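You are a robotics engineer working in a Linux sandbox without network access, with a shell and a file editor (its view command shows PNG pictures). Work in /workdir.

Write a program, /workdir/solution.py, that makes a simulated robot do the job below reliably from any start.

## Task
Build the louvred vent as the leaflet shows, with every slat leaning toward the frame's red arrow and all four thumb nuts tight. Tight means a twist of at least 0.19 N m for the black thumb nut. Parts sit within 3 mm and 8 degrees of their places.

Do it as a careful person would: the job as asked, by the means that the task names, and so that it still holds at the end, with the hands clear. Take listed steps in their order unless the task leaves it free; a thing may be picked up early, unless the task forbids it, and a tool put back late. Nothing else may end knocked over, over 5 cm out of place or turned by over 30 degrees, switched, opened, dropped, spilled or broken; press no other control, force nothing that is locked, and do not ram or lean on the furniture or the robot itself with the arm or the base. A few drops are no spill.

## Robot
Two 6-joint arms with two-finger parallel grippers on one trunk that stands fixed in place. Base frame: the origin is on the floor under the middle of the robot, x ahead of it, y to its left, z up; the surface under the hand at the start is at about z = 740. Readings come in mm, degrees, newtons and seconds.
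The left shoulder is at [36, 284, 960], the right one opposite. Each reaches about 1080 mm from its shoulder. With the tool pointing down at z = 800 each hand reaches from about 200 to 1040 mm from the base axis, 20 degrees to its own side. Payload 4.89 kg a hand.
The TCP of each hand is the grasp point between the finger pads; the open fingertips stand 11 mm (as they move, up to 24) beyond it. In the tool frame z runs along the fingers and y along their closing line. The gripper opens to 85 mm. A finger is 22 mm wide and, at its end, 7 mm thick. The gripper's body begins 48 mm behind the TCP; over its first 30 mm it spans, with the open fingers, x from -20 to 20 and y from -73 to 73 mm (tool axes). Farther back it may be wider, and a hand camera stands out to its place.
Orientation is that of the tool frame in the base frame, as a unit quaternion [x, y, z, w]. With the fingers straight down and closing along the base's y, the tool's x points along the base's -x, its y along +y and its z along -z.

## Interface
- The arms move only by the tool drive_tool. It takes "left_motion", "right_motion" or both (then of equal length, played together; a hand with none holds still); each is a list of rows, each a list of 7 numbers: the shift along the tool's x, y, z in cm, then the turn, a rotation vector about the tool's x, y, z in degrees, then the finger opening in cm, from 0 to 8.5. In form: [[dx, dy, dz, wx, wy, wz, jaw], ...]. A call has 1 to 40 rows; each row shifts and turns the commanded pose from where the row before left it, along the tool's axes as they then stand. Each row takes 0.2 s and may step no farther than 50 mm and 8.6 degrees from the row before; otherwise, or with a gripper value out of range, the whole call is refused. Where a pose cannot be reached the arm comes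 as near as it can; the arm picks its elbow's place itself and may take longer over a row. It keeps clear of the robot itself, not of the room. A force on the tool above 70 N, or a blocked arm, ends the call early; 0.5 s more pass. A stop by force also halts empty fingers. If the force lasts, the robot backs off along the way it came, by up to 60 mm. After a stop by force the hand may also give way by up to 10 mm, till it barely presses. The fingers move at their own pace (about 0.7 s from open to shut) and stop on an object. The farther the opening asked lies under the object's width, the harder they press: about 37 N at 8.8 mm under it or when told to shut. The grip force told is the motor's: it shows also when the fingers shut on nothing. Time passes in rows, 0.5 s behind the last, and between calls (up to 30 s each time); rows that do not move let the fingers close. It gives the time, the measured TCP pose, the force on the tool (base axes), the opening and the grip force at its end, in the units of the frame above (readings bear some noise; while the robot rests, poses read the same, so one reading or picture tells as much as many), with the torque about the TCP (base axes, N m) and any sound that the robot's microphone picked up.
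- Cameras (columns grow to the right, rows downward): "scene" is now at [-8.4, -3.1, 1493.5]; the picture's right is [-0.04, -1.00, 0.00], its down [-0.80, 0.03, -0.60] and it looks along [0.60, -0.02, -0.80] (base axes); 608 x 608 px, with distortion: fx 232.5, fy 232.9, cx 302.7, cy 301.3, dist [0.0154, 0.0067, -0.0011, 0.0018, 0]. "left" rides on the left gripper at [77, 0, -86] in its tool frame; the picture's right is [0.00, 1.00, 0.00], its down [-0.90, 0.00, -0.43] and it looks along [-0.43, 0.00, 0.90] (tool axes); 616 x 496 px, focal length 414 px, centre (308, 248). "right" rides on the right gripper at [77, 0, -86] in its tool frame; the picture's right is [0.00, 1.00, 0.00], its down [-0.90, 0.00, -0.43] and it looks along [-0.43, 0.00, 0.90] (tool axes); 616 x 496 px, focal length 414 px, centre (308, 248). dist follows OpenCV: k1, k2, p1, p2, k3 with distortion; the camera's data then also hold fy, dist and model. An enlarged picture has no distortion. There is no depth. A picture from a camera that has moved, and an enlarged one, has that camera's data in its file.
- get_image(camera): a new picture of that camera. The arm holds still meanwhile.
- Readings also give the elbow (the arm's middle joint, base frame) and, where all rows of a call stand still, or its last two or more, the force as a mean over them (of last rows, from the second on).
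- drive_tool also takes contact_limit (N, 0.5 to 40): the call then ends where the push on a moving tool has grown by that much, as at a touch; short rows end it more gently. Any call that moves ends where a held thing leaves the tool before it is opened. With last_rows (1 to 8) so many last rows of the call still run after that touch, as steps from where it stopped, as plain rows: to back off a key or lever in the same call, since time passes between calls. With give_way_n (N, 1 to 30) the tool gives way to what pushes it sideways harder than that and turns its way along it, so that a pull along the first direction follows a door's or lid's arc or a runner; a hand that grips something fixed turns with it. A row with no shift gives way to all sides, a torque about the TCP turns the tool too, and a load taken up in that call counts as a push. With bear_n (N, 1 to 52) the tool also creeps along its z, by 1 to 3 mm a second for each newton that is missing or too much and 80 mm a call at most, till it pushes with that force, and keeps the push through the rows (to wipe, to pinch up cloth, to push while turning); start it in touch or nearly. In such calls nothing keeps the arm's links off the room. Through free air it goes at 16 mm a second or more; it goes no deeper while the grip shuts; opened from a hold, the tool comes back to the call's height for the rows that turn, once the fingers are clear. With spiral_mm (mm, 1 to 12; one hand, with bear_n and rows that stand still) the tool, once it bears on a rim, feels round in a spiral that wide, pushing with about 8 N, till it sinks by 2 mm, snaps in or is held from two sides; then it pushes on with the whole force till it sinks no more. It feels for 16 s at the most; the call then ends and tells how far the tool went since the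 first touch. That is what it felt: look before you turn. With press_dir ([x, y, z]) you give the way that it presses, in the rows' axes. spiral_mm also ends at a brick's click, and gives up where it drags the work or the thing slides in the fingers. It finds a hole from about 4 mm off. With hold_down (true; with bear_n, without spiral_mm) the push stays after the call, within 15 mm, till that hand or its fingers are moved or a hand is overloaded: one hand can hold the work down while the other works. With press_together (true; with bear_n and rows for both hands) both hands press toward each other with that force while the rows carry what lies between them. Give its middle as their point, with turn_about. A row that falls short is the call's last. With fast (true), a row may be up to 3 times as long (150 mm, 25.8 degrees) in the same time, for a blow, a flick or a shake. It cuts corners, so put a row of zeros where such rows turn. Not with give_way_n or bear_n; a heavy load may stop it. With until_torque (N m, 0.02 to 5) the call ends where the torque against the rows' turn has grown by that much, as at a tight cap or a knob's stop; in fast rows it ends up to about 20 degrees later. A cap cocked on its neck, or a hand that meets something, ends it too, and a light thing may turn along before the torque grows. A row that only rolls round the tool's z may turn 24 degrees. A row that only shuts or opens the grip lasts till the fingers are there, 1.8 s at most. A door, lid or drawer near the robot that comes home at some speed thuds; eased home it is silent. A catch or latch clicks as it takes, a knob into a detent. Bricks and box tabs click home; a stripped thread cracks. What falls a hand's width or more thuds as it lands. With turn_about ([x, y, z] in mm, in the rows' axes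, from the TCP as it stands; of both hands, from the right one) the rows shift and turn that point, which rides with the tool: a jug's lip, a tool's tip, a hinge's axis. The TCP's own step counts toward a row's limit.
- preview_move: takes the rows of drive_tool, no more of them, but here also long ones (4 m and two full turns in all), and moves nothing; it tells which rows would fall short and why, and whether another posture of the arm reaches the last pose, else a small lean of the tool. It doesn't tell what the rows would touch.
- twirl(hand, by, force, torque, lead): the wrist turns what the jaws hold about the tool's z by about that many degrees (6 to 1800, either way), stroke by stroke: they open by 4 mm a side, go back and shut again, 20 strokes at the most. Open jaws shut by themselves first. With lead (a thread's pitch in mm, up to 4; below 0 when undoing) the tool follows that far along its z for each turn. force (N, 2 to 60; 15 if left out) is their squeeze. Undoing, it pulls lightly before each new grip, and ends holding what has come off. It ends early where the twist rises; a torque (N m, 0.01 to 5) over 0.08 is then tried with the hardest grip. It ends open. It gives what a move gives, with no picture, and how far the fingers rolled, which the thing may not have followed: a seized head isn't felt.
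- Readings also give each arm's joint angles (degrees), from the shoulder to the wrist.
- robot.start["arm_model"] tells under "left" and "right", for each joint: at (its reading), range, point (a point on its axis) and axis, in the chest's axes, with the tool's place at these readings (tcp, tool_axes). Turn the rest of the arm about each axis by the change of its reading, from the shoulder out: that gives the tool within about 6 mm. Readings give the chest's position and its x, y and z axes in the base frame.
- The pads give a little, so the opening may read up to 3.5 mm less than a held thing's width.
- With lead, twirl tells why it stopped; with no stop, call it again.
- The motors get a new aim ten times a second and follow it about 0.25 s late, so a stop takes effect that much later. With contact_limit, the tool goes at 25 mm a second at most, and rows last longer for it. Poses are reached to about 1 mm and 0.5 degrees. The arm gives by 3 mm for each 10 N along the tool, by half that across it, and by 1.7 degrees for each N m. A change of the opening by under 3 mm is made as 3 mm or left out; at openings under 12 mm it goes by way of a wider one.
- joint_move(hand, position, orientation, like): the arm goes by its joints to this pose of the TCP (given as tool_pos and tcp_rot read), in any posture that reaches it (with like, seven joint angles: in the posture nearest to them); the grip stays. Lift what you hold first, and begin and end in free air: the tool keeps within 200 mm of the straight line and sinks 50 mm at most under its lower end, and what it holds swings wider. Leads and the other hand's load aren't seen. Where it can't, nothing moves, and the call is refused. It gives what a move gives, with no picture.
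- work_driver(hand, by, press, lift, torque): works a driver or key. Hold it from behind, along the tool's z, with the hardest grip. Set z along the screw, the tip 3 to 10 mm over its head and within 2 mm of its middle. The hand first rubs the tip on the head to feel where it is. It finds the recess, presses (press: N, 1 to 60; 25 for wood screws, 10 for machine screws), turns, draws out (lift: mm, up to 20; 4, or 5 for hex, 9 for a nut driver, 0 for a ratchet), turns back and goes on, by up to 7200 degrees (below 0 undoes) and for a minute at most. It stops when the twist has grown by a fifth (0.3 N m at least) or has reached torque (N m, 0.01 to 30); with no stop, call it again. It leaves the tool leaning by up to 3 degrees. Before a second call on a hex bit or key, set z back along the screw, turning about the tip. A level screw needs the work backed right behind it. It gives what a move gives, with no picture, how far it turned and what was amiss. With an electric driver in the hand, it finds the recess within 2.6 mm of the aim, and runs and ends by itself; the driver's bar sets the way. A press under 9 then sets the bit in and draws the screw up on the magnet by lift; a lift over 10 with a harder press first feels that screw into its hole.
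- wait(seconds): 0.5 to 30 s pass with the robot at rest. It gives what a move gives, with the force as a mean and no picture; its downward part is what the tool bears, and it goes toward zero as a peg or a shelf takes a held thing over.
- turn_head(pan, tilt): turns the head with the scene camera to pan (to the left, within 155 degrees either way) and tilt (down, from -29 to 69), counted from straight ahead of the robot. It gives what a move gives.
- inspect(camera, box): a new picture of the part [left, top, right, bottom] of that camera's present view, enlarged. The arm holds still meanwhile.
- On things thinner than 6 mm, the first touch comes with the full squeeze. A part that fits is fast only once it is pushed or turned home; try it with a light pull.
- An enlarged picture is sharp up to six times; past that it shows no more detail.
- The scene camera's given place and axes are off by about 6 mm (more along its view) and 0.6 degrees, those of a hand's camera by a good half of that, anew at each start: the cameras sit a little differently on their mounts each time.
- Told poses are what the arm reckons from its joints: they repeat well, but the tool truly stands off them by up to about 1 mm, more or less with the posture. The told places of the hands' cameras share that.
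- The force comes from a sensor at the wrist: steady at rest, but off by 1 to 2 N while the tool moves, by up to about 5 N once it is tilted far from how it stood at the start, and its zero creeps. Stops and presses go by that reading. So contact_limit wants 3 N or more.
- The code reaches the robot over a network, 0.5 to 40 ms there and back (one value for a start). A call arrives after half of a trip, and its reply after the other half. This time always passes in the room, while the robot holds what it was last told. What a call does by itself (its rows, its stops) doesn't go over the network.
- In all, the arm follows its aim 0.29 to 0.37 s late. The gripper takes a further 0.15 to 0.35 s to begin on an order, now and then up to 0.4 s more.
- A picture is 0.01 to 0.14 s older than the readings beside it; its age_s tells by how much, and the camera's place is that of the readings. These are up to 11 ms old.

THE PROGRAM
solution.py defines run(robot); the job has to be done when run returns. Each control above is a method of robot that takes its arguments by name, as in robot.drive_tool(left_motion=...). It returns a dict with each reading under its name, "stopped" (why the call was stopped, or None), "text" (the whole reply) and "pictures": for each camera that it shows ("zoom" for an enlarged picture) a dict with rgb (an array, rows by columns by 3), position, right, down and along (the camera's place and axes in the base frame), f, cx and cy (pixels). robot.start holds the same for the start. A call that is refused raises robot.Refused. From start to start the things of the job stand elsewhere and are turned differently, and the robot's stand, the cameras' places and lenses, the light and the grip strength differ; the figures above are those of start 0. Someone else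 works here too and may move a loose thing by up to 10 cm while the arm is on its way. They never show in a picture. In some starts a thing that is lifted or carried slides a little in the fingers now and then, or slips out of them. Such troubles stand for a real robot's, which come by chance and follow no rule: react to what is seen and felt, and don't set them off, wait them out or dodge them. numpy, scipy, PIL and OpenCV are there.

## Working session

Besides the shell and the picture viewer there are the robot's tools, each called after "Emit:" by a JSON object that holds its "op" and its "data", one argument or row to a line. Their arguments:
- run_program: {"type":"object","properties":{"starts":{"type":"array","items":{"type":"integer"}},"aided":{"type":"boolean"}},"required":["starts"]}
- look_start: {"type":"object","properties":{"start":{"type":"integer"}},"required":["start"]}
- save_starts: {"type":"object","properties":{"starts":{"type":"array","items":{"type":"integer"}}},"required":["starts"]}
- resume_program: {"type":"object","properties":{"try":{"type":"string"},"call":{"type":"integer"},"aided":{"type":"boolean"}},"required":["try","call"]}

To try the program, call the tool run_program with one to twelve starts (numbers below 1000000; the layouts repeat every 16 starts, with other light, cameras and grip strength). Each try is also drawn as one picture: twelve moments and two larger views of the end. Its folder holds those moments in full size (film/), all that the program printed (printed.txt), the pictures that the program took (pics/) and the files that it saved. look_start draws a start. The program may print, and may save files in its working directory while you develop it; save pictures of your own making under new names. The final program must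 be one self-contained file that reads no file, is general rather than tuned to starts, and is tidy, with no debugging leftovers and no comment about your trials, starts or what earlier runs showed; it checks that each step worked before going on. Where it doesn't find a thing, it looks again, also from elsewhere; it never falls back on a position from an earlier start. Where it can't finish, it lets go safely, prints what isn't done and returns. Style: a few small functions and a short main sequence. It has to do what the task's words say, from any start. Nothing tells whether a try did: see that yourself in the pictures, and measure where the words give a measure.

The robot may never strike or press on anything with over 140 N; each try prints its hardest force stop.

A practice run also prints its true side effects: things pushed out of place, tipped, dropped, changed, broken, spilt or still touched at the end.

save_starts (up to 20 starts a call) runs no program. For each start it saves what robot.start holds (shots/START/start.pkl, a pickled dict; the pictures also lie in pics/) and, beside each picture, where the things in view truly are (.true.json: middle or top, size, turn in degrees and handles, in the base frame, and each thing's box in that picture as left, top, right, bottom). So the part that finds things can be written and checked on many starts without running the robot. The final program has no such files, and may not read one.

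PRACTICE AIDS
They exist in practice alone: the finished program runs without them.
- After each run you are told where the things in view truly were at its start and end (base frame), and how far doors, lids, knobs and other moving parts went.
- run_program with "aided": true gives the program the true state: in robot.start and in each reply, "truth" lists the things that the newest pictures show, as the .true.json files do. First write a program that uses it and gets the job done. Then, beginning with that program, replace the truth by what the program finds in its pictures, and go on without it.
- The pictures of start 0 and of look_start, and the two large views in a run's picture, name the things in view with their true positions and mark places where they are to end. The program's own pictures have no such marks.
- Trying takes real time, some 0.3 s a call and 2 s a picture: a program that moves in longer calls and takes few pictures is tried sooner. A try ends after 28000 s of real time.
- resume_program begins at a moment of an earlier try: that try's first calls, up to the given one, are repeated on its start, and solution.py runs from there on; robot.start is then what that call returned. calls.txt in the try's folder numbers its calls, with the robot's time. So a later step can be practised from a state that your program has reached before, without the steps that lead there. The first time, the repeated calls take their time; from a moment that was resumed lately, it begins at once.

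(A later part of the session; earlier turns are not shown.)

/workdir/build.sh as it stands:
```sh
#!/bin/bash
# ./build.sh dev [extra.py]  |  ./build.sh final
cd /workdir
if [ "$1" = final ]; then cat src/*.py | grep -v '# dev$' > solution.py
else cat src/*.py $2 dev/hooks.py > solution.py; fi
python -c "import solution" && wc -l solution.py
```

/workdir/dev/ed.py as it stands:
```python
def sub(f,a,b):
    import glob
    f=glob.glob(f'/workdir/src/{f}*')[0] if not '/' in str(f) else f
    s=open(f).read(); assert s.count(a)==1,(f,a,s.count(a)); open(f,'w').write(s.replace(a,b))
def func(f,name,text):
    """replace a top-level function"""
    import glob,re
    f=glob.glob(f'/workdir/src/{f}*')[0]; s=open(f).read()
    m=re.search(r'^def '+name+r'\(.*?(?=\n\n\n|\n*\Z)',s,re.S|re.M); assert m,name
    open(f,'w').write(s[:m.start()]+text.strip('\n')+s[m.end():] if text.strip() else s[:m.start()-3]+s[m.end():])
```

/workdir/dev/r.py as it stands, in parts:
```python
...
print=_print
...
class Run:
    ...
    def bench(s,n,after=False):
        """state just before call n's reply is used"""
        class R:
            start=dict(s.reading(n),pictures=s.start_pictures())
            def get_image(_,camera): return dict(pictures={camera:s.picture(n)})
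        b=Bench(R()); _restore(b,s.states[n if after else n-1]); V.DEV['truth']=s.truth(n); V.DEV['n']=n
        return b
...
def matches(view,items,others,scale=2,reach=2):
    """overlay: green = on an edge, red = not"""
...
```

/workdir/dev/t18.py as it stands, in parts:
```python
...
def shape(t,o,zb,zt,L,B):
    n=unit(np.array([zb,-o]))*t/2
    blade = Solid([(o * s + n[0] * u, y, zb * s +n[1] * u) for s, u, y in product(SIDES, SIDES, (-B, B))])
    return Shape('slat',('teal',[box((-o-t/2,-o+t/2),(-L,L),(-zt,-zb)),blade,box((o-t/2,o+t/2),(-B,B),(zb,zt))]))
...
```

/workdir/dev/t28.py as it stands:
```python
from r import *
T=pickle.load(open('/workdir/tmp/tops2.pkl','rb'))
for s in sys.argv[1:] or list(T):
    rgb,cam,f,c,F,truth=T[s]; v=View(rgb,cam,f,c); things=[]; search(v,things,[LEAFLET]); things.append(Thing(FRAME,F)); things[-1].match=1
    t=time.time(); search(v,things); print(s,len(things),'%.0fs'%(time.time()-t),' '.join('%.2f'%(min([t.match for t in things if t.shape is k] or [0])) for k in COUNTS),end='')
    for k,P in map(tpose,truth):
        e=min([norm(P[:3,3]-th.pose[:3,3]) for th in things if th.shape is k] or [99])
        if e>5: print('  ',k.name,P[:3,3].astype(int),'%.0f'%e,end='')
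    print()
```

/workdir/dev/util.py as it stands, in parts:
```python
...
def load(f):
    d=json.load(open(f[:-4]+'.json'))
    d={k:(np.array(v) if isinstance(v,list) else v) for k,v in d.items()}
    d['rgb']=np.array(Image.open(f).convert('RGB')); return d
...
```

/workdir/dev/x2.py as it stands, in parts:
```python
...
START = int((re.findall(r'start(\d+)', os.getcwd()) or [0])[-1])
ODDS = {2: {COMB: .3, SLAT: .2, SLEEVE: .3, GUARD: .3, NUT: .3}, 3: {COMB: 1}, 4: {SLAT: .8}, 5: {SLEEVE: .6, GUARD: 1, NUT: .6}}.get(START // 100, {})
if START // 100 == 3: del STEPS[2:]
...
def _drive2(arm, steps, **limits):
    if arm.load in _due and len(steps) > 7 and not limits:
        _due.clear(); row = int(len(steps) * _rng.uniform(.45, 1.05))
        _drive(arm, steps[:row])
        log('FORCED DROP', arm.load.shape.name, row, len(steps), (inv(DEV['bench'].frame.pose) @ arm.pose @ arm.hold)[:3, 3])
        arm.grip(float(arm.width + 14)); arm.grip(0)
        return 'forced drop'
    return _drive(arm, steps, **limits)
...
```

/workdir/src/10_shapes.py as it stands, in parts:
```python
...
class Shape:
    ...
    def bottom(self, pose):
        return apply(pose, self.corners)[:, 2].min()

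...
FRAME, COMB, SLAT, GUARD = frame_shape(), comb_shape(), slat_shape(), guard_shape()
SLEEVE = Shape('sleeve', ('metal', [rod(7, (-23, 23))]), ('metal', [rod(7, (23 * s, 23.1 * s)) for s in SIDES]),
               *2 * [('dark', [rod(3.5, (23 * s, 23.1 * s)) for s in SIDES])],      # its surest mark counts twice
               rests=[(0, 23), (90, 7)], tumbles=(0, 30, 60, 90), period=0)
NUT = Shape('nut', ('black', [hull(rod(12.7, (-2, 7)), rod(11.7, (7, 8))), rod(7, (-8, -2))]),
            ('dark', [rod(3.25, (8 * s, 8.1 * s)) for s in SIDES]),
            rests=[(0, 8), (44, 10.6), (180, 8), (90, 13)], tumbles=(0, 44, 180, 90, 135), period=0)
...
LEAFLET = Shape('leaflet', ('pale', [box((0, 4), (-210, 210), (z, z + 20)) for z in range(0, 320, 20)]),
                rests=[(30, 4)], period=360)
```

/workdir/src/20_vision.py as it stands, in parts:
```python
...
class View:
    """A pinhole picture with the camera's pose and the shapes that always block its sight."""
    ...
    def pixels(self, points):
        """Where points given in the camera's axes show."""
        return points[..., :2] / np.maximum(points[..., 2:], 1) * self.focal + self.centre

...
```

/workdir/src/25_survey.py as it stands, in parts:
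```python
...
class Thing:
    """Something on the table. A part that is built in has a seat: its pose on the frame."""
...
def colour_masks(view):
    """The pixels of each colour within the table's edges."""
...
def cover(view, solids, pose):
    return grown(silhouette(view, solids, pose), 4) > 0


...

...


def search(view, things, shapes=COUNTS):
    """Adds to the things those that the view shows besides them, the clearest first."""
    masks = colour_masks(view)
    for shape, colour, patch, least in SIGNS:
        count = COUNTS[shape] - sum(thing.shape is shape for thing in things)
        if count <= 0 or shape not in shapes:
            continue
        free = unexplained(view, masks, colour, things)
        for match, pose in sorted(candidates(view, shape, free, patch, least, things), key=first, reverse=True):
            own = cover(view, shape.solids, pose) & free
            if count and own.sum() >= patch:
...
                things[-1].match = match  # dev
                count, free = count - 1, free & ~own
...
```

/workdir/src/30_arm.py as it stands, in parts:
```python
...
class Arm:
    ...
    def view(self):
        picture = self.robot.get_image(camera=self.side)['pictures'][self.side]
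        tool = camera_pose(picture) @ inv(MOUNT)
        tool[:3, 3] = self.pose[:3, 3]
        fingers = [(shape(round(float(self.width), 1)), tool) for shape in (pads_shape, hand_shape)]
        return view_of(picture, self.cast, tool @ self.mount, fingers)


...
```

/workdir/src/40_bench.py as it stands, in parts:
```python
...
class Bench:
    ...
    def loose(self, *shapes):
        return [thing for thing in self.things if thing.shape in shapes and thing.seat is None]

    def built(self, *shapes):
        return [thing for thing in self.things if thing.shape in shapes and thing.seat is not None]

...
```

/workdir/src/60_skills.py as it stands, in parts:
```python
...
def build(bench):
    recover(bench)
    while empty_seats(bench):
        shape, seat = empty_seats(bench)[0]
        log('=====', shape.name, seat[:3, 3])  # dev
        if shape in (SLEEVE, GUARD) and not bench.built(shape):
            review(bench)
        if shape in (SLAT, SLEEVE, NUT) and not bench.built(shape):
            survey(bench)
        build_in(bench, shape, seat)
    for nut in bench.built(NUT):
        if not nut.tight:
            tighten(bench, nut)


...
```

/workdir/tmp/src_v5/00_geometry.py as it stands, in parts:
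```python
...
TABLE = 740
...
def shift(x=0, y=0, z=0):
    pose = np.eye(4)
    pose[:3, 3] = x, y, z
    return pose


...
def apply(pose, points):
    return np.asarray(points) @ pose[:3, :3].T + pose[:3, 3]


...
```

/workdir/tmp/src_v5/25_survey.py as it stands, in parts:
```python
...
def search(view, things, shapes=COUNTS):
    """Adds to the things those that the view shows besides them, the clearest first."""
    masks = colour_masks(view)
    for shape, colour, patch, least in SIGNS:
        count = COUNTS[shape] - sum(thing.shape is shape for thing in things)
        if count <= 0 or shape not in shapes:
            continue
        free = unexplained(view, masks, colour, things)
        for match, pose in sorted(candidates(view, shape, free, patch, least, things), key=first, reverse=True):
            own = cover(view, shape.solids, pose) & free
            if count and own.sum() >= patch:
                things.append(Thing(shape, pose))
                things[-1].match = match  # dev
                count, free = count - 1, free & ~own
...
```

View /workdir/tmp/a31.png

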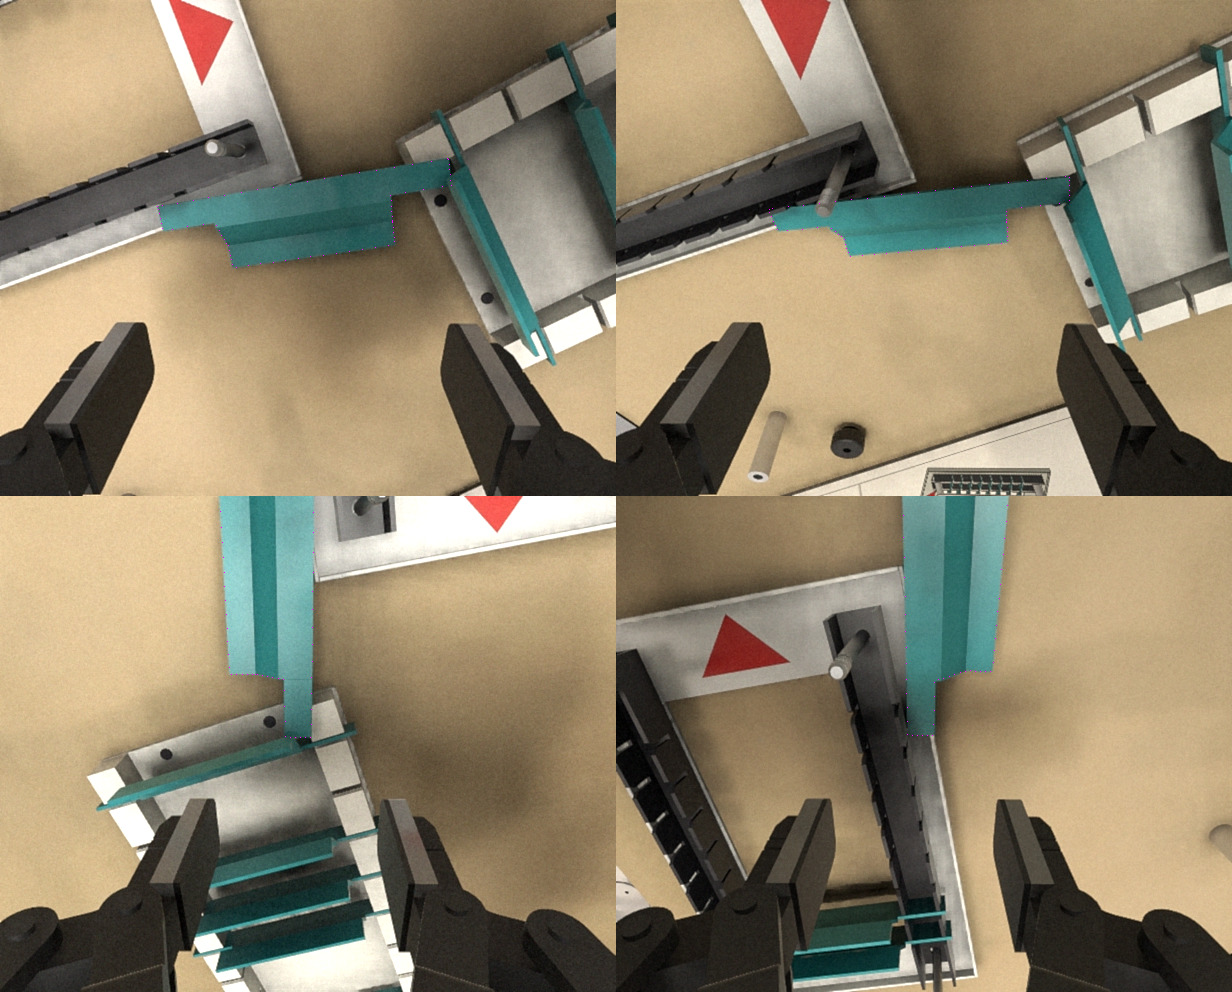

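```bash
cd /workdir/dev && export OMP_NUM_THREADS=1 && cat > e.py <<'E'
from ed import *
sub('25','''                things.append(Thing(shape, pose))
''','''                things.append(Thing(shape, surfaced(view, shape, pose) if shape is SLAT else pose))
''')
sub('25','''def search(view''','''def surfaced(view, shape, pose):
    """A pose, drawn toward the camera till it is no longer in the table."""
    sight = (view.camera - pose)[:3, 3]
    return shift(*sight * max(0, TABLE - shape.bottom(pose)) / sight[2]) @ pose


def search(view''')
E
python e.py; python - <<'E'
import pickle
T=pickle.load(open('/workdir/tmp/tops2.pkl','rb')); k=list(T); open('/workdir/tmp/k1','w').write(' '.join(k[::2])); open('/workdir/tmp/k2','w').write(' '.join(k[1::2]))
E
(python t28.py $(cat ../tmp/k1) > ../tmp/o1.txt 2>&1 & python t28.py $(cat ../tmp/k2) > ../tmp/o2.txt 2>&1; wait); cat ../tmp/o1.txt ../tmp/o2.txt
(python t25.py 021_start54 021_start56 021_start61 > ../tmp/o1.txt 2>&1 &  python t25.py 021_start62 021_start51 016_start2 > ../tmp/o2.txt 2>&1; wait); cat ../tmp/o1.txt ../tmp/o2.txt | grep -v "y-\?90 t3"
```

```text
016_start0 23 9s 0.83 1.00 0.91 0.82 0.66 0.88 0.74 0.62 0.81
016_start11 23 12s 0.68 1.00 0.90 0.80 0.65 0.93 0.75 0.59 0.83
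016_start2 23 9s 0.86 1.00 0.92 0.83 0.57 0.92 0.75 0.61 0.86
016_start7 23 10s 0.86 1.00 0.93 0.84 0.69 0.91 0.79 0.55 0.81
017_start11 23 12s 0.68 1.00 0.90 0.81 0.64 0.93 0.73 0.61 0.84
017_start5 23 13s 0.84 1.00 0.93 0.83 0.58 0.92 0.62 0.69 0.69   slat [862 303 767] 5
018_start4 23 13s 0.84 1.00 0.93 0.82 0.58 0.92 0.74 0.72 0.80
021_start50 23 9s 0.81 1.00 0.91 0.83 0.57 0.89 0.74 0.61 0.83
021_start54 23 9s 0.87 1.00 0.92 0.83 0.69 0.87 0.82 0.68 0.86
021_start56 23 9s 0.82 1.00 0.89 0.80 0.56 0.87 0.65 0.66 0.82
021_start58 23 9s 0.88 1.00 0.90 0.82 0.64 0.92 0.70 0.68 0.82   sleeve [ 589 -275  769] 7
021_start61 22 12s 0.84 1.00 0.94 0.84 0.69 0.91 0.58 0.68 0.83   sleeve [ 461 -138  763] 41
021_start63 23 11s 0.79 1.00 0.93 0.84 0.60 0.92 0.72 0.69 0.85   sleeve [ 522 -334  769] 8
016_start10 23 9s 0.83 1.00 0.90 0.82 0.66 0.92 0.57 0.67 0.82   slat [775 297 769] 6   sleeve [ 589 -275  769] 8
016_start12 23 9s 0.83 1.00 0.89 0.80 0.65 0.84 0.71 0.70 0.78   sleeve [ 637 -316  769] 8   sleeve [ 677 -259  769] 9
016_start5 23 12s 0.84 1.00 0.93 0.83 0.58 0.92 0.62 0.70 0.66   slat [862 303 767] 6
016_start8 23 9s 0.84 1.00 0.90 0.81 0.56 0.86 0.66 0.67 0.84
017_start19 23 10s 0.79 1.00 0.91 0.84 0.71 0.88 0.78 0.68 0.87
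018_start1 23 10s 0.84 1.00 0.92 0.83 0.68 0.92 0.75 0.71 0.76
021_start48 23 9s 0.84 1.00 0.83 0.83 0.65 0.89 0.74 0.63 0.81
021_start51 23 9s 0.73 1.00 0.89 0.82 0.71 0.86 0.63 0.68 0.84
021_start55 23 9s 0.79 1.00 0.93 0.83 0.70 0.89 0.77 0.56 0.83
021_start57 23 10s 0.82 1.00 0.84 0.81 0.53 0.90 0.71 0.67 0.82   sleeve [ 547 -379  769] 8
021_start60 23 11s 0.83 1.00 0.91 0.79 0.66 0.88 0.73 0.71 0.80   sleeve [ 637 -316  769] 8   sleeve [ 677 -259  769] 8
021_start62 23 10s 0.82 1.00 0.92 0.80 0.66 0.88 0.74 0.68 0.86
== 021_start54 21 [0.61 0.69 0.82]
== 021_start56 21 [0.61 0.73 0.83]
== 021_start61 21 [0.71 0.73 0.78]
== 021_start62 19 [0.67 0.73 0.77]
== 021_start51 11 [0.47 0.7  0.73]
rt2 43  comb [513.4 237.1 749.3] yaw 6.1 tilt -0.1 pitch -0.1 (true [-0.4 -0.1  0.7] y-84 t0) 0.70 | was [513.3 237.3 750. ] 0.59
rt2 65  comb [593.8 213.6 749.3] yaw 176.1 tilt 0.2 pitch 0.0 (true [ 0.2 -0.6  0.7] y-94 t0) 0.48 | was [593.7 213.6 750. ] 0.57
rt2 86  comb [515.  237.  749.1] yaw 5.3 tilt -0.1 pitch -0.2 (true [ 0.  -1.   0.9] y-85 t0) 0.61 | was [514.9 237.2 750. ] 0.52
rt2 319  sleeve [ 457.8 -332.7  764.6] yaw -0.5 tilt -0.1 pitch 0.1 (true [ 0.2 -0.3 -1.6] y-98 t0) 0.86 | was [ 457.5 -332.9  763. ] 0.81
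rt2 346  sleeve [ 664.6 -243.9  765.3] yaw -0.2 tilt 0.1 pitch 0.0 (true [-0.6 -1.1 -2.3] y166 t0) 0.81 | was [ 664.3 -244.1  763. ] 0.71
rt2 435  nut [505.9 -69.  748.1] yaw 0.8 tilt -0.1 pitch -0.0 0.84 | was [505.8 -69.  748. ] 0.93
rt2 497  nut [ 496.5 -391.6  748.5] yaw 0.7 tilt -0.0 pitch 0.0 0.58 | was [ 498.  -391.5  750.6] 0.73
rt2 508  nut [ 496.7 -391.4  748.3] yaw 0.1 tilt 0.0 pitch 0.0 (true [ 0.3 -0.6  1.7] y-156 t44) 0.57 | was [ 498.1 -391.3  750.6] 0.72
rt2 519  nut [ 496.7 -391.8  748.5] yaw 0.4 tilt -0.0 pitch 0.0 (true [ 0.3 -0.2  1.5] y-156 t44) 0.57 | was [ 498.2 -391.6  750.6] 0.73
rt2 530  nut [ 496.7 -391.7  748.2] yaw 0.3 tilt 0.0 pitch 0.0 (true [ 0.3 -0.3  1.8] y-156 t44) 0.58 | was [ 498.1 -391.6  750.6] 0.73
rt2 541  nut [ 496.7 -391.8  748.3] yaw 0.2 tilt 0.0 pitch 0.0 (true [ 0.3 -0.2  1.7] y-156 t44) 0.58 | was [ 498.1 -391.6  750.6] 0.7
== 016_start2 25 [0.48 0.58 0.7 ]
```

```bash
cd /workdir/dev && export OMP_NUM_THREADS=1 && cat > t35.py <<'E'
from r import *
T=pickle.load(open('/workdir/tmp/tops2.pkl','rb'))
rgb,cam,f,c,F,truth=T[sys.argv[1]]; v=View(rgb,cam,f,c); things=[]; search(v,things,[LEAFLET]); things.append(Thing(FRAME,F)); V.DEBUG=True
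search(v,things)
im=matches(v,[tuple(t) for t in things],things,scale=3)[0]; x,y=v.pixels(apply(inv(v.camera),[float(sys.argv[2]),float(sys.argv[3]),760]))*3
im.crop((x-350,y-300,x+350,y+200)).save('/workdir/tmp/a31.png')
E
python t35.py 021_start61 461 -138 | grep -E "nut|sleeve"
```

```text
#0 0s c8 PRINT     nut 1807 [ 701.41 -269.1   753.  ] 0.28 694
#0 0s c8 PRINT     nut 1033 [656.88 284.57 750.6 ] 0.59 506
#0 0s c8 PRINT     nut 646 [776.7   12.67 750.6 ] 0.38 110
#0 0s c8 PRINT     nut 546 [700.64 234.92 750.6 ] 0.32 280
#0 0s c9 PRINT     nut 516 [ 509.88 -402.58  748.  ] 0.70 516
#0 0s c9 PRINT     nut 500 [701.89 326.09 750.6 ] 0.36 260
#0 0s c9 PRINT     nut 496 [ 456.91 -188.26  748.  ] 0.77 496
#0 0s c9 PRINT     nut 494 [581.94 -17.47 748.  ] 0.70 494
#0 0s c9 PRINT     nut 492 [656.75 349.45 750.6 ] 0.55 368
#0 0s c9 PRINT     nut 467 [ 614.01 -413.84  748.  ] 0.68 467
#0 0s c9 PRINT     nut 298 [656.74 309.44 750.6 ] 0.51 295
#0 0s c10 PRINT     nut 284 [773.55 313.7  750.6 ] 0.42 278
#0 0s c10 PRINT     nut 254 [767.21 223.65 750.6 ] 0.28 254
#0 0s c10 PRINT     sleeve 62 [719.17 397.96 747.  ] 0.43 62
#0 0s c10 PRINT     sleeve 28 [ 501.57 -139.43  763.  ] 0.83 48
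#0 0s c10 PRINT     sleeve 25 [545.65 -97.17 763.  ] 0.88 25
#0 0s c11 PRINT     sleeve 25 [487.98 -78.92 763.  ] 0.86 25
#0 0s c11 PRINT     sleeve 22 [769.57 -93.22 763.  ] 0.35 22
#0 0s c11 PRINT     sleeve 21 [ 799.19 -363.04  747.  ] 0.25 21
#0 0s c11 PRINT     sleeve 19 [ 729.76 -267.88  763.  ] 0.45 43
#0 0s c11 PRINT     sleeve 19 [ 729.16 -311.07  763.  ] 0.42 40
#0 0s c11 PRINT     sleeve 19 [ 778.8  -360.78  747.  ] 0.30 19
#0 0s c12 PRINT     sleeve 18 [ 656.73 -256.74  763.  ] 0.42 34
#0 0s c12 PRINT     sleeve 17 [ 730.14 -224.49  763.  ] 0.46 37
#0 0s c12 PRINT     sleeve 17 [ 756.3  -309.93  747.  ] 0.45 37
#0 0s c12 PRINT     sleeve 17 [ 725.78 -301.15  763.  ] 0.37 24
#0 0s c12 PRINT     sleeve 16 [742.24 415.42 763.  ] 0.27 31
#0 0s c12 PRINT     sleeve 16 [ 783.32 -198.7   747.  ] 0.34 44
#0 0s c13 PRINT     sleeve 16 [ 730.04 -235.49  763.  ] 0.44 22
#0 0s c13 PRINT     sleeve 15 [733.87 410.57 763.  ] 0.37 15
#0 0s c13 PRINT     sleeve 15 [ 734.58 -148.39  763.  ] 0.35 15
#0 0s c13 PRINT     sleeve 15 [ 726.53 -214.29  763.  ] 0.36 22
#0 0s c13 PRINT     sleeve 15 [ 756.39 -287.    747.  ] 0.55 18
#0 0s c13 PRINT     sleeve 15 [ 720.   -229.02  747.  ] 0.46 30
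#0 0s c14 PRINT     sleeve 15 [ 656.78 -246.28  763.  ] 0.43 21
#0 0s c14 PRINT     sleeve 1073 [697.75 495.54 763.  ] 0.29 172
#0 0s c14 PRINT     sleeve 317 [589.37 334.14 763.  ] 0.36 75
#0 0s c14 PRINT     sleeve 275 [680.62 476.62 747.  ] 0.23 126
#0 0s c14 PRINT     sleeve 275 [462.53  70.93 763.  ] 0.27 41
```

View /workdir/tmp/a31.png

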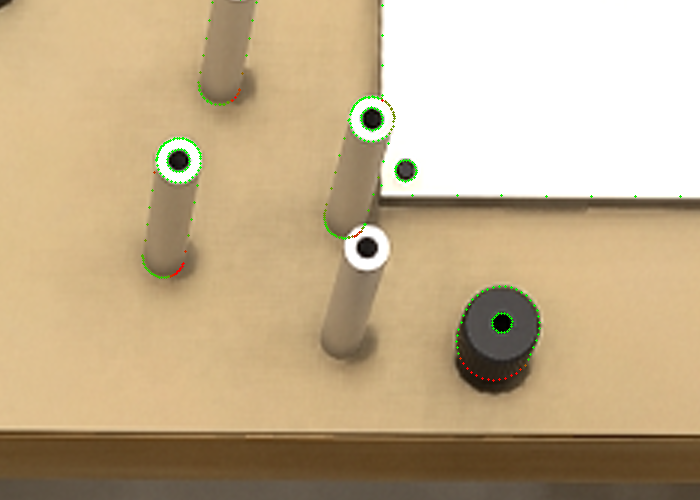

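```bash
cd /workdir/dev && export OMP_NUM_THREADS=1 && python - <<'E'
from r import *
T=pickle.load(open('/workdir/tmp/tops2.pkl','rb'))
rgb,cam,f,c,F,truth=T['021_start61']; v=View(rgb,cam,f,c); m=colour_masks(v)
x,y=v.pixels(apply(inv(v.camera),[461,-138,786])).round().astype(int)
print((m['speck']+2*cover(v,SLEEVE.solids,shift(501.6,-139.4,763)))[y-6:y+6,x-6:x+7])
E
```

```text
[[2 2 2 2 2 2 2 2 2 2 2 0 0]
 [2 2 2 2 2 2 2 2 2 2 2 0 0]
 [2 2 2 2 2 2 2 2 2 2 0 0 0]
 [2 2 2 2 2 2 2 2 2 2 0 0 0]
 [2 2 2 2 3 3 3 3 2 0 0 0 0]
 [2 2 2 2 3 3 3 3 1 0 0 0 0]
 [2 2 2 3 3 3 3 3 1 0 0 0 0]
 [2 2 2 2 3 3 1 1 1 0 0 0 0]
 [0 0 0 0 1 1 1 1 1 0 0 0 0]
 [0 0 0 0 0 0 1 0 0 0 0 0 0]
 [0 0 0 0 0 0 0 0 0 0 0 0 0]
 [0 0 0 0 0 0 0 0 0 0 0 0 0]]
```

```bash
cd /workdir/dev && cat > e.py <<'E'
from ed import *
sub('60',"if shape in (SLAT, SLEEVE, NUT) and not bench.built(shape):","if not bench.loose(shape) or shape in (SLAT, SLEEVE, NUT) and not bench.built(shape):")
sub('/workdir/dev/x2.py',"4: {SLAT: .8}","4: {SLAT: .7}")
sub('/workdir/dev/x2.py',"_rng.uniform(.45, 1.05)","_rng.uniform(.25, 1.0)")
E
python e.py; cd .. && ./build.sh dev dev/x2.py
```

```text
1698 solution.py
```

Emit:
{"op": "run_program", "data": {
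  "starts": [300,400,404,500,503,505],
  "aided": true
}}

```text
start 300: the program ran to its end; ended at 1222 s after 514 calls; force stops 0; side effects: vent comb on the floor; picture: runs/028_start300/film.png
truly, at the start (base frame, mm): vent frame middle [672.0, -35.0, 771.0], turned -174.0 degrees; slotted comb middle [611.0, 348.0, 750.0], turned 80.0 degrees; slotted comb middle [674.0, 255.0, 750.0], turned -88.0 degrees; louvre slat middle [935.0, 447.0, 744.0], turned -10.0 degrees; louvre slat middle [825.0, 347.0, 769.0], turned 90.0 degrees; louvre slat middle [740.0, 463.0, 744.0], turned 124.0 degrees; louvre slat middle [825.0, 273.0, 769.0], turned -90.0 degrees; louvre slat middle [825.0, 243.0, 769.0], turned -90.0 degrees; louvre slat middle [710.0, 288.0, 744.0], turned -178.0 degrees; louvre slat middle [825.0, 183.0, 769.0], turned -90.0 degrees; louvre slat middle [801.0, 122.0, 747.0], turned 119.0 degrees; spacer sleeve middle [637.0, -316.0, 769.0], turned -42.0 degrees; spacer sleeve middle [843.0, -31.0, 763.0], turned 161.0 degrees; spacer sleeve middle [577.0, -363.0, 763.0], turned -48.0 degrees; spacer sleeve middle [677.0, -259.0, 769.0], turned 64.0 degrees; finger guard middle [899.0, -384.0, 751.0], turned -164.0 degrees
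truly, at the end (base frame, mm): vent frame middle [672.0, -35.0, 771.0], turned -174.0 degrees; slotted comb middle [233.0, 323.0, 10.0], turned 169.0 degrees; slotted comb middle [770.0, -175.0, 751.0], turned 1.0 degrees; louvre slat middle [935.0, 447.0, 744.0], turned -10.0 degrees; louvre slat middle [825.0, 347.0, 769.0], turned 90.0 degrees; louvre slat middle [740.0, 463.0, 744.0], turned 124.0 degrees; louvre slat middle [825.0, 273.0, 769.0], turned -90.0 degrees; louvre slat middle [825.0, 243.0, 769.0], turned -90.0 degrees; louvre slat middle [704.0, 303.0, 744.0], turned 159.0 degrees; louvre slat middle [825.0, 183.0, 769.0], turned -90.0 degrees; louvre slat middle [801.0, 122.0, 747.0], turned 119.0 degrees; spacer sleeve middle [637.0, -316.0, 769.0], turned -42.0 degrees; spacer sleeve middle [843.0, -31.0, 763.0], turned 161.0 degrees; spacer sleeve middle [577.0, -363.0, 763.0], turned -48.0 degrees; spacer sleeve middle [677.0, -259.0, 769.0], turned 64.0 degrees; finger guard middle [899.0, -384.0, 751.0], turned -164.0 degrees
#55 Looking again: the comb has slipped out
#84 Looking again: the comb has slipped out
#113 Looking again: the comb has slipped out
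#308 Looking again: the fingers have no hold of the comb
#335 Looking again: the comb has slipped out
#364 Looking again: the comb has slipped out
#393 Looking again: the comb has slipped out
#421 Looking again: the comb has slipped out
#455 Looking again: a comb had to be set down on its way
#484 Looking again: a comb had to be set down on its way
#513 Looking again: a comb had to be set down on its way
#514 Not done: 1 x comb.

start 400: the program ran to its end; ended at 1270 s after 685 calls; force stops 0; side effects: none; picture: runs/028_start400/film.png
truly, at the start (base frame, mm): vent frame middle [744.0, -106.0, 771.0], turned -93.0 degrees; slotted comb middle [536.0, 230.0, 750.0], turned -95.0 degrees; slotted comb middle [601.0, 220.0, 750.0], turned -92.0 degrees; louvre slat middle [621.0, 430.0, 744.0], turned 157.0 degrees; louvre slat middle [913.0, 299.0, 744.0], turned 3.0 degrees; louvre slat middle [775.0, 267.0, 769.0], turned 90.0 degrees; louvre slat middle [775.0, 223.0, 769.0], turned -90.0 degrees; louvre slat middle [775.0, 193.0, 769.0], turned -90.0 degrees; louvre slat middle [887.0, 60.0, 744.0], turned -12.0 degrees; louvre slat middle [542.0, -24.0, 744.0], turned -157.0 degrees; louvre slat middle [732.0, 73.0, 752.0], turned 102.0 degrees; spacer sleeve middle [555.0, -148.0, 763.0], turned -162.0 degrees; spacer sleeve middle [600.0, -148.0, 763.0], turned 129.0 degrees; spacer sleeve middle [521.0, -174.0, 763.0], turned 72.0 degrees; spacer sleeve middle [802.0, -346.0, 763.0], turned 9.0 degrees; finger guard middle [799.0, -493.0, 751.0], turned -26.0 degrees
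truly, at the end (base frame, mm): vent frame middle [720.0, -89.0, 771.0], turned -94.0 degrees; slotted comb middle [777.0, -94.0, 752.0], turned 86.0 degrees; slotted comb middle [661.0, -86.0, 752.0], turned 86.0 degrees; louvre slat middle [722.0, -65.0, 768.0], turned -94.0 degrees; louvre slat middle [718.0, -107.0, 768.0], turned -94.0 degrees; louvre slat middle [725.0, -24.0, 768.0], turned -94.0 degrees; louvre slat middle [723.0, -44.0, 768.0], turned -94.0 degrees; louvre slat middle [715.0, -149.0, 768.0], turned -94.0 degrees; louvre slat middle [716.0, -128.0, 768.0], turned -94.0 degrees; louvre slat middle [719.0, -86.0, 768.0], turned -94.0 degrees; louvre slat middle [734.0, 63.0, 744.0], turned 85.0 degrees; spacer sleeve middle [555.0, -148.0, 763.0], turned -162.0 degrees; spacer sleeve middle [600.0, -148.0, 763.0], turned 129.0 degrees; spacer sleeve middle [521.0, -174.0, 763.0], turned 72.0 degrees; spacer sleeve middle [802.0, -346.0, 763.0], turned 9.0 degrees; finger guard middle [799.0, -493.0, 751.0], turned -26.0 degrees
#113 Looking again: the slat has slipped out
#156 Looking again: the slat has slipped out
#184 Looking again: the slat has slipped out
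#243 Looking again: the slat has slipped out
#297 Looking again: the slat has slipped out
#392 Looking again: the fingers met something on their way down
#414 Looking again: the fingers have no hold of the slat
#435 Looking again: the fingers have no hold of the slat
#455 Looking again: the fingers met something on their way down
#475 Looking again: the fingers met something on their way down
#498 Looking again: the slat has slipped out
#547 Looking again: the fingers met something on their way down
#568 Looking again: the fingers met something on their way down
#587 Looking again: the fingers met something on their way down
#606 Looking again: the fingers met something on their way down
#626 Looking again: the fingers met something on their way down
#645 Looking again: the fingers met something on their way down
#665 Looking again: the fingers met something on their way down
#684 Looking again: the fingers met something on their way down
#685 Not done: 1 x slat.

start 404: the program ran to its end; ended at 559 s after 319 calls; force stops 0; side effects: none; picture: runs/028_start404/film.png
truly, at the start (base frame, mm): vent frame middle [601.0, -26.0, 771.0], turned 81.0 degrees; slotted comb middle [541.0, 250.0, 750.0], turned 95.0 degrees; slotted comb middle [622.0, 249.0, 750.0], turned -90.0 degrees; louvre slat middle [775.0, 377.0, 769.0], turned 90.0 degrees; louvre slat middle [788.0, 466.0, 744.0], turned -148.0 degrees; louvre slat middle [678.0, 343.0, 744.0], turned 7.0 degrees; louvre slat middle [775.0, 273.0, 769.0], turned -90.0 degrees; louvre slat middle [775.0, 243.0, 769.0], turned -90.0 degrees; louvre slat middle [775.0, 213.0, 769.0], turned -90.0 degrees; louvre slat middle [793.0, 67.0, 744.0], turned 135.0 degrees; louvre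 slat middle [775.0, 153.0, 769.0], turned -90.0 degrees; spacer sleeve middle [525.0, -216.0, 763.0], turned 16.0 degrees; spacer sleeve middle [516.0, -308.0, 763.0], turned 22.0 degrees; spacer sleeve middle [681.0, -342.0, 763.0], turned 71.0 degrees; spacer sleeve middle [826.0, -102.0, 763.0], turned 15.0 degrees; finger guard middle [787.0, -325.0, 751.0], turned -92.0 degrees
truly, at the end (base frame, mm): vent frame middle [601.0, -26.0, 771.0], turned 81.0 degrees; slotted comb middle [544.0, -18.0, 752.0], turned -98.0 degrees; slotted comb middle [657.0, -34.0, 752.0], turned 81.0 degrees; louvre slat middle [591.0, -92.0, 768.0], turned 82.0 degrees; louvre slat middle [788.0, 466.0, 744.0], turned -148.0 degrees; louvre slat middle [678.0, 343.0, 744.0], turned 7.0 degrees; louvre slat middle [685.0, 226.0, 759.0], turned -74.0 degrees; louvre slat middle [712.0, 6.0, 744.0], turned -9.0 degrees; louvre slat middle [776.0, 213.0, 769.0], turned -90.0 degrees; louvre slat middle [793.0, 67.0, 744.0], turned 135.0 degrees; louvre slat middle [775.0, 153.0, 769.0], turned -90.0 degrees; spacer sleeve middle [525.0, -216.0, 763.0], turned 16.0 degrees; spacer sleeve middle [516.0, -308.0, 763.0], turned 22.0 degrees; spacer sleeve middle [681.0, -342.0, 763.0], turned 71.0 degrees; spacer sleeve middle [826.0, -102.0, 763.0], turned 15.0 degrees; finger guard middle [787.0, -325.0, 751.0], turned -92.0 degrees
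#113 Looking again: the slat has slipped out
#175 Looking again: the slat has slipped out
#201 Looking again: the fingers met something on their way down
#220 Looking again: the fingers met something on their way down
#240 Looking again: the fingers met something on their way down
#260 Looking again: the fingers met something on their way down
#279 Looking again: the fingers met something on their way down
#299 Looking again: the fingers met something on their way down
#318 Looking again: the fingers met something on their way down
#319 Not done: 7 x slat.

start 500: the program ran to its end; ended at 1189 s after 670 calls; force stops 0; side effects: none; picture: runs/028_start500/film.png
truly, at the start (base frame, mm): vent frame middle [601.0, -26.0, 771.0], turned 81.0 degrees; slotted comb middle [541.0, 250.0, 750.0], turned 95.0 degrees; slotted comb middle [622.0, 249.0, 750.0], turned -90.0 degrees; louvre slat middle [775.0, 377.0, 769.0], turned 90.0 degrees; louvre slat middle [788.0, 466.0, 744.0], turned -148.0 degrees; louvre slat middle [678.0, 343.0, 744.0], turned 7.0 degrees; louvre slat middle [775.0, 273.0, 769.0], turned -90.0 degrees; louvre slat middle [775.0, 243.0, 769.0], turned -90.0 degrees; louvre slat middle [775.0, 213.0, 769.0], turned -90.0 degrees; louvre slat middle [793.0, 67.0, 744.0], turned 135.0 degrees; louvre slat middle [775.0, 153.0, 769.0], turned -90.0 degrees; spacer sleeve middle [525.0, -216.0, 763.0], turned 16.0 degrees; spacer sleeve middle [516.0, -308.0, 763.0], turned 22.0 degrees; spacer sleeve middle [681.0, -342.0, 763.0], turned 71.0 degrees; spacer sleeve middle [826.0, -102.0, 763.0], turned 15.0 degrees; finger guard middle [787.0, -325.0, 751.0], turned -92.0 degrees
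truly, at the end (base frame, mm): vent frame middle [601.0, -26.0, 771.0], turned 81.0 degrees; slotted comb middle [543.0, -17.0, 752.0], turned -99.0 degrees; slotted comb middle [658.0, -34.0, 752.0], turned 81.0 degrees; louvre slat middle [594.0, -71.0, 768.0], turned 81.0 degrees; louvre slat middle [610.0, 33.0, 768.0], turned 81.0 degrees; louvre slat middle [607.0, 12.0, 768.0], turned 81.0 degrees; louvre slat middle [590.0, -91.0, 768.0], turned 81.0 degrees; louvre slat middle [597.0, -50.0, 768.0], turned 81.0 degrees; louvre slat middle [601.0, -29.0, 768.0], turned 81.0 degrees; louvre slat middle [613.0, 54.0, 768.0], turned 81.0 degrees; louvre slat middle [604.0, -9.0, 768.0], turned 81.0 degrees; spacer sleeve middle [642.0, -138.0, 767.0], turned -51.0 degrees; spacer sleeve middle [559.0, 86.0, 767.0], turned 103.0 degrees; spacer sleeve middle [674.0, 68.0, 767.0], turned 12.0 degrees; spacer sleeve middle [527.0, -121.0, 767.0], turned 85.0 degrees; finger guard middle [704.0, -122.0, 784.0], turned -95.0 degrees
#322 Looking again: the sleeve has slipped out
#413 Looking again: the sleeve has slipped out
#468 Looking again: the sleeve has slipped out
#506 Looking again: the guard has slipped out
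#529 Looking again: the sleeve does not sit in its place
#558 Looking again: the sleeve is not where it was
#617 Looking again: no hand can get at a sleeve
#630 Looking again: no hand can get at a sleeve
#643 Looking again: no hand can get at a sleeve
#656 Looking again: no hand can get at a sleeve
#669 Looking again: no hand can get at a sleeve
#670 Not done: 1 x sleeve.
#670 Not done: 1 x guard.
#670 Not done: 4 x nut.

start 503: the program ran to its end; ended at 1065 s after 530 calls; force stops 0; side effects: none; picture: runs/028_start503/film.png
truly, at the start (base frame, mm): vent frame middle [637.0, -129.0, 771.0], turned -88.0 degrees; slotted comb middle [485.0, 153.0, 750.0], turned -108.0 degrees; slotted comb middle [561.0, 195.0, 750.0], turned -92.0 degrees; louvre slat middle [659.0, 383.0, 744.0], turned 70.0 degrees; louvre slat middle [733.0, 83.0, 769.0], turned -90.0 degrees; louvre slat middle [675.0, 217.0, 769.0], turned 90.0 degrees; louvre slat middle [675.0, 173.0, 769.0], turned -90.0 degrees; louvre slat middle [675.0, 143.0, 769.0], turned -90.0 degrees; louvre slat middle [747.0, -140.0, 744.0], turned -175.0 degrees; louvre slat middle [455.0, -84.0, 744.0], turned -14.0 degrees; louvre slat middle [675.0, 53.0, 769.0], turned -90.0 degrees; spacer sleeve middle [487.0, -219.0, 763.0], turned 66.0 degrees; spacer sleeve middle [521.0, -115.0, 763.0], turned 63.0 degrees; spacer sleeve middle [424.0, -325.0, 763.0], turned 86.0 degrees; spacer sleeve middle [510.0, -76.0, 763.0], turned -137.0 degrees; finger guard middle [747.0, -534.0, 751.0], turned -14.0 degrees
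truly, at the end (base frame, mm): vent frame middle [637.0, -129.0, 771.0], turned -88.0 degrees; slotted comb middle [695.0, -127.0, 752.0], turned 92.0 degrees; slotted comb middle [578.0, -131.0, 752.0], turned 92.0 degrees; louvre slat middle [638.0, -209.0, 768.0], turned -88.0 degrees; louvre slat middle [638.0, -167.0, 768.0], turned -88.0 degrees; louvre slat middle [635.0, -83.0, 768.0], turned -88.0 degrees; louvre slat middle [636.0, -104.0, 768.0], turned -88.0 degrees; louvre slat middle [637.0, -125.0, 768.0], turned -88.0 degrees; louvre slat middle [635.0, -62.0, 768.0], turned -88.0 degrees; louvre slat middle [639.0, -188.0, 768.0], turned -88.0 degrees; louvre slat middle [638.0, -146.0, 768.0], turned -88.0 degrees; spacer sleeve middle [698.0, -231.0, 767.0], turned -171.0 degrees; spacer sleeve middle [520.0, -142.0, 746.0], turned 106.0 degrees; spacer sleeve middle [457.0, -225.0, 746.0], turned 95.0 degrees; spacer sleeve middle [575.0, -27.0, 767.0], turned 113.0 degrees; finger guard middle [747.0, -534.0, 751.0], turned -14.0 degrees
#319 Looking again: the sleeve has slipped out
#386 Looking again: the sleeve has slipped out
#431 Looking again: the left hand does not reach [ 436. -166.  806.]
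#445 Looking again: the left hand does not reach [ 436. -167.  806.]
#459 Looking again: the left hand does not reach [ 436. -167.  806.]
#473 Looking again: the left hand does not reach [ 436. -167.  806.]
#487 Looking again: the left hand does not reach [ 436. -167.  806.]
#501 Looking again: the left hand does not reach [ 436. -167.  806.]
#515 Looking again: the left hand does not reach [ 436. -167.  806.]
#529 Looking again: the left hand does not reach [ 436. -167.  806.]
#530 Not done: 2 x sleeve.
#530 Not done: 1 x guard.
#530 Not done: 4 x nut.

start 505: the program ran to its end; ended at 2872 s after 1124 calls; force stops 0; side effects: none; picture: runs/028_start505/film.png
truly, at the start (base frame, mm): vent frame middle [665.0, -132.0, 771.0], turned -91.0 degrees; slotted comb middle [503.0, 102.0, 750.0], turned -85.0 degrees; slotted comb middle [569.0, 173.0, 750.0], turned -87.0 degrees; louvre slat middle [725.0, 277.0, 769.0], turned 90.0 degrees; louvre slat middle [725.0, 247.0, 769.0], turned 90.0 degrees; louvre slat middle [833.0, -182.0, 744.0], turned -5.0 degrees; louvre slat middle [725.0, 173.0, 769.0], turned -90.0 degrees; louvre slat middle [689.0, 349.0, 744.0], turned 77.0 degrees; louvre slat middle [725.0, 113.0, 769.0], turned -90.0 degrees; louvre slat middle [725.0, 83.0, 769.0], turned -90.0 degrees; louvre slat middle [725.0, 53.0, 769.0], turned -90.0 degrees; spacer sleeve middle [547.0, -379.0, 769.0], turned 57.0 degrees; spacer sleeve middle [540.0, -270.0, 763.0], turned 4.0 degrees; spacer sleeve middle [525.0, -106.0, 763.0], turned -149.0 degrees; spacer sleeve middle [646.0, -301.0, 763.0], turned -76.0 degrees; finger guard middle [824.0, -464.0, 751.0], turned -180.0 degrees
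truly, at the end (base frame, mm): vent frame middle [665.0, -132.0, 771.0], turned -91.0 degrees; slotted comb middle [724.0, -134.0, 752.0], turned -92.0 degrees; slotted comb middle [608.0, -131.0, 752.0], turned -91.0 degrees; louvre slat middle [666.0, -107.0, 768.0], turned -92.0 degrees; louvre slat middle [666.0, -87.0, 768.0], turned -92.0 degrees; louvre slat middle [663.0, -212.0, 768.0], turned -92.0 degrees; louvre slat middle [667.0, -65.0, 768.0], turned -92.0 degrees; louvre slat middle [664.0, -191.0, 768.0], turned -92.0 degrees; louvre slat middle [666.0, -128.0, 768.0], turned -92.0 degrees; louvre slat middle [666.0, -149.0, 768.0], turned -92.0 degrees; louvre slat middle [665.0, -170.0, 768.0], turned -92.0 degrees; spacer sleeve middle [605.0, -234.0, 767.0], turned -123.0 degrees; spacer sleeve middle [720.0, -238.0, 767.0], turned 122.0 degrees; spacer sleeve middle [726.0, -30.0, 767.0], turned -112.0 degrees; spacer sleeve middle [610.0, -27.0, 767.0], turned 133.0 degrees; finger guard middle [694.0, -194.0, 810.0], turned 106.0 degrees
#348 Looking again: the sleeve has slipped out
#429 Looking again: the sleeve does not go in
#517 Looking again: the sleeve has slipped out
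#574 Looking again: the guard has slipped out
#597 Looking again: the slat does not sit in its place
#741 Looking again: no loose slat is in sight
#885 Looking again: no loose slat is in sight
#1046 Looking again: the fingers have no hold of the slat
#1073 Looking again: the fingers have no hold of the slat
#1100 Looking again: the fingers have no hold of the slat
#1123 Looking again: the fingers met something on their way down
#1124 Not done: 1 x slat.
#1124 Not done: 1 x guard.
#1124 Not done: 4 x nut.
```

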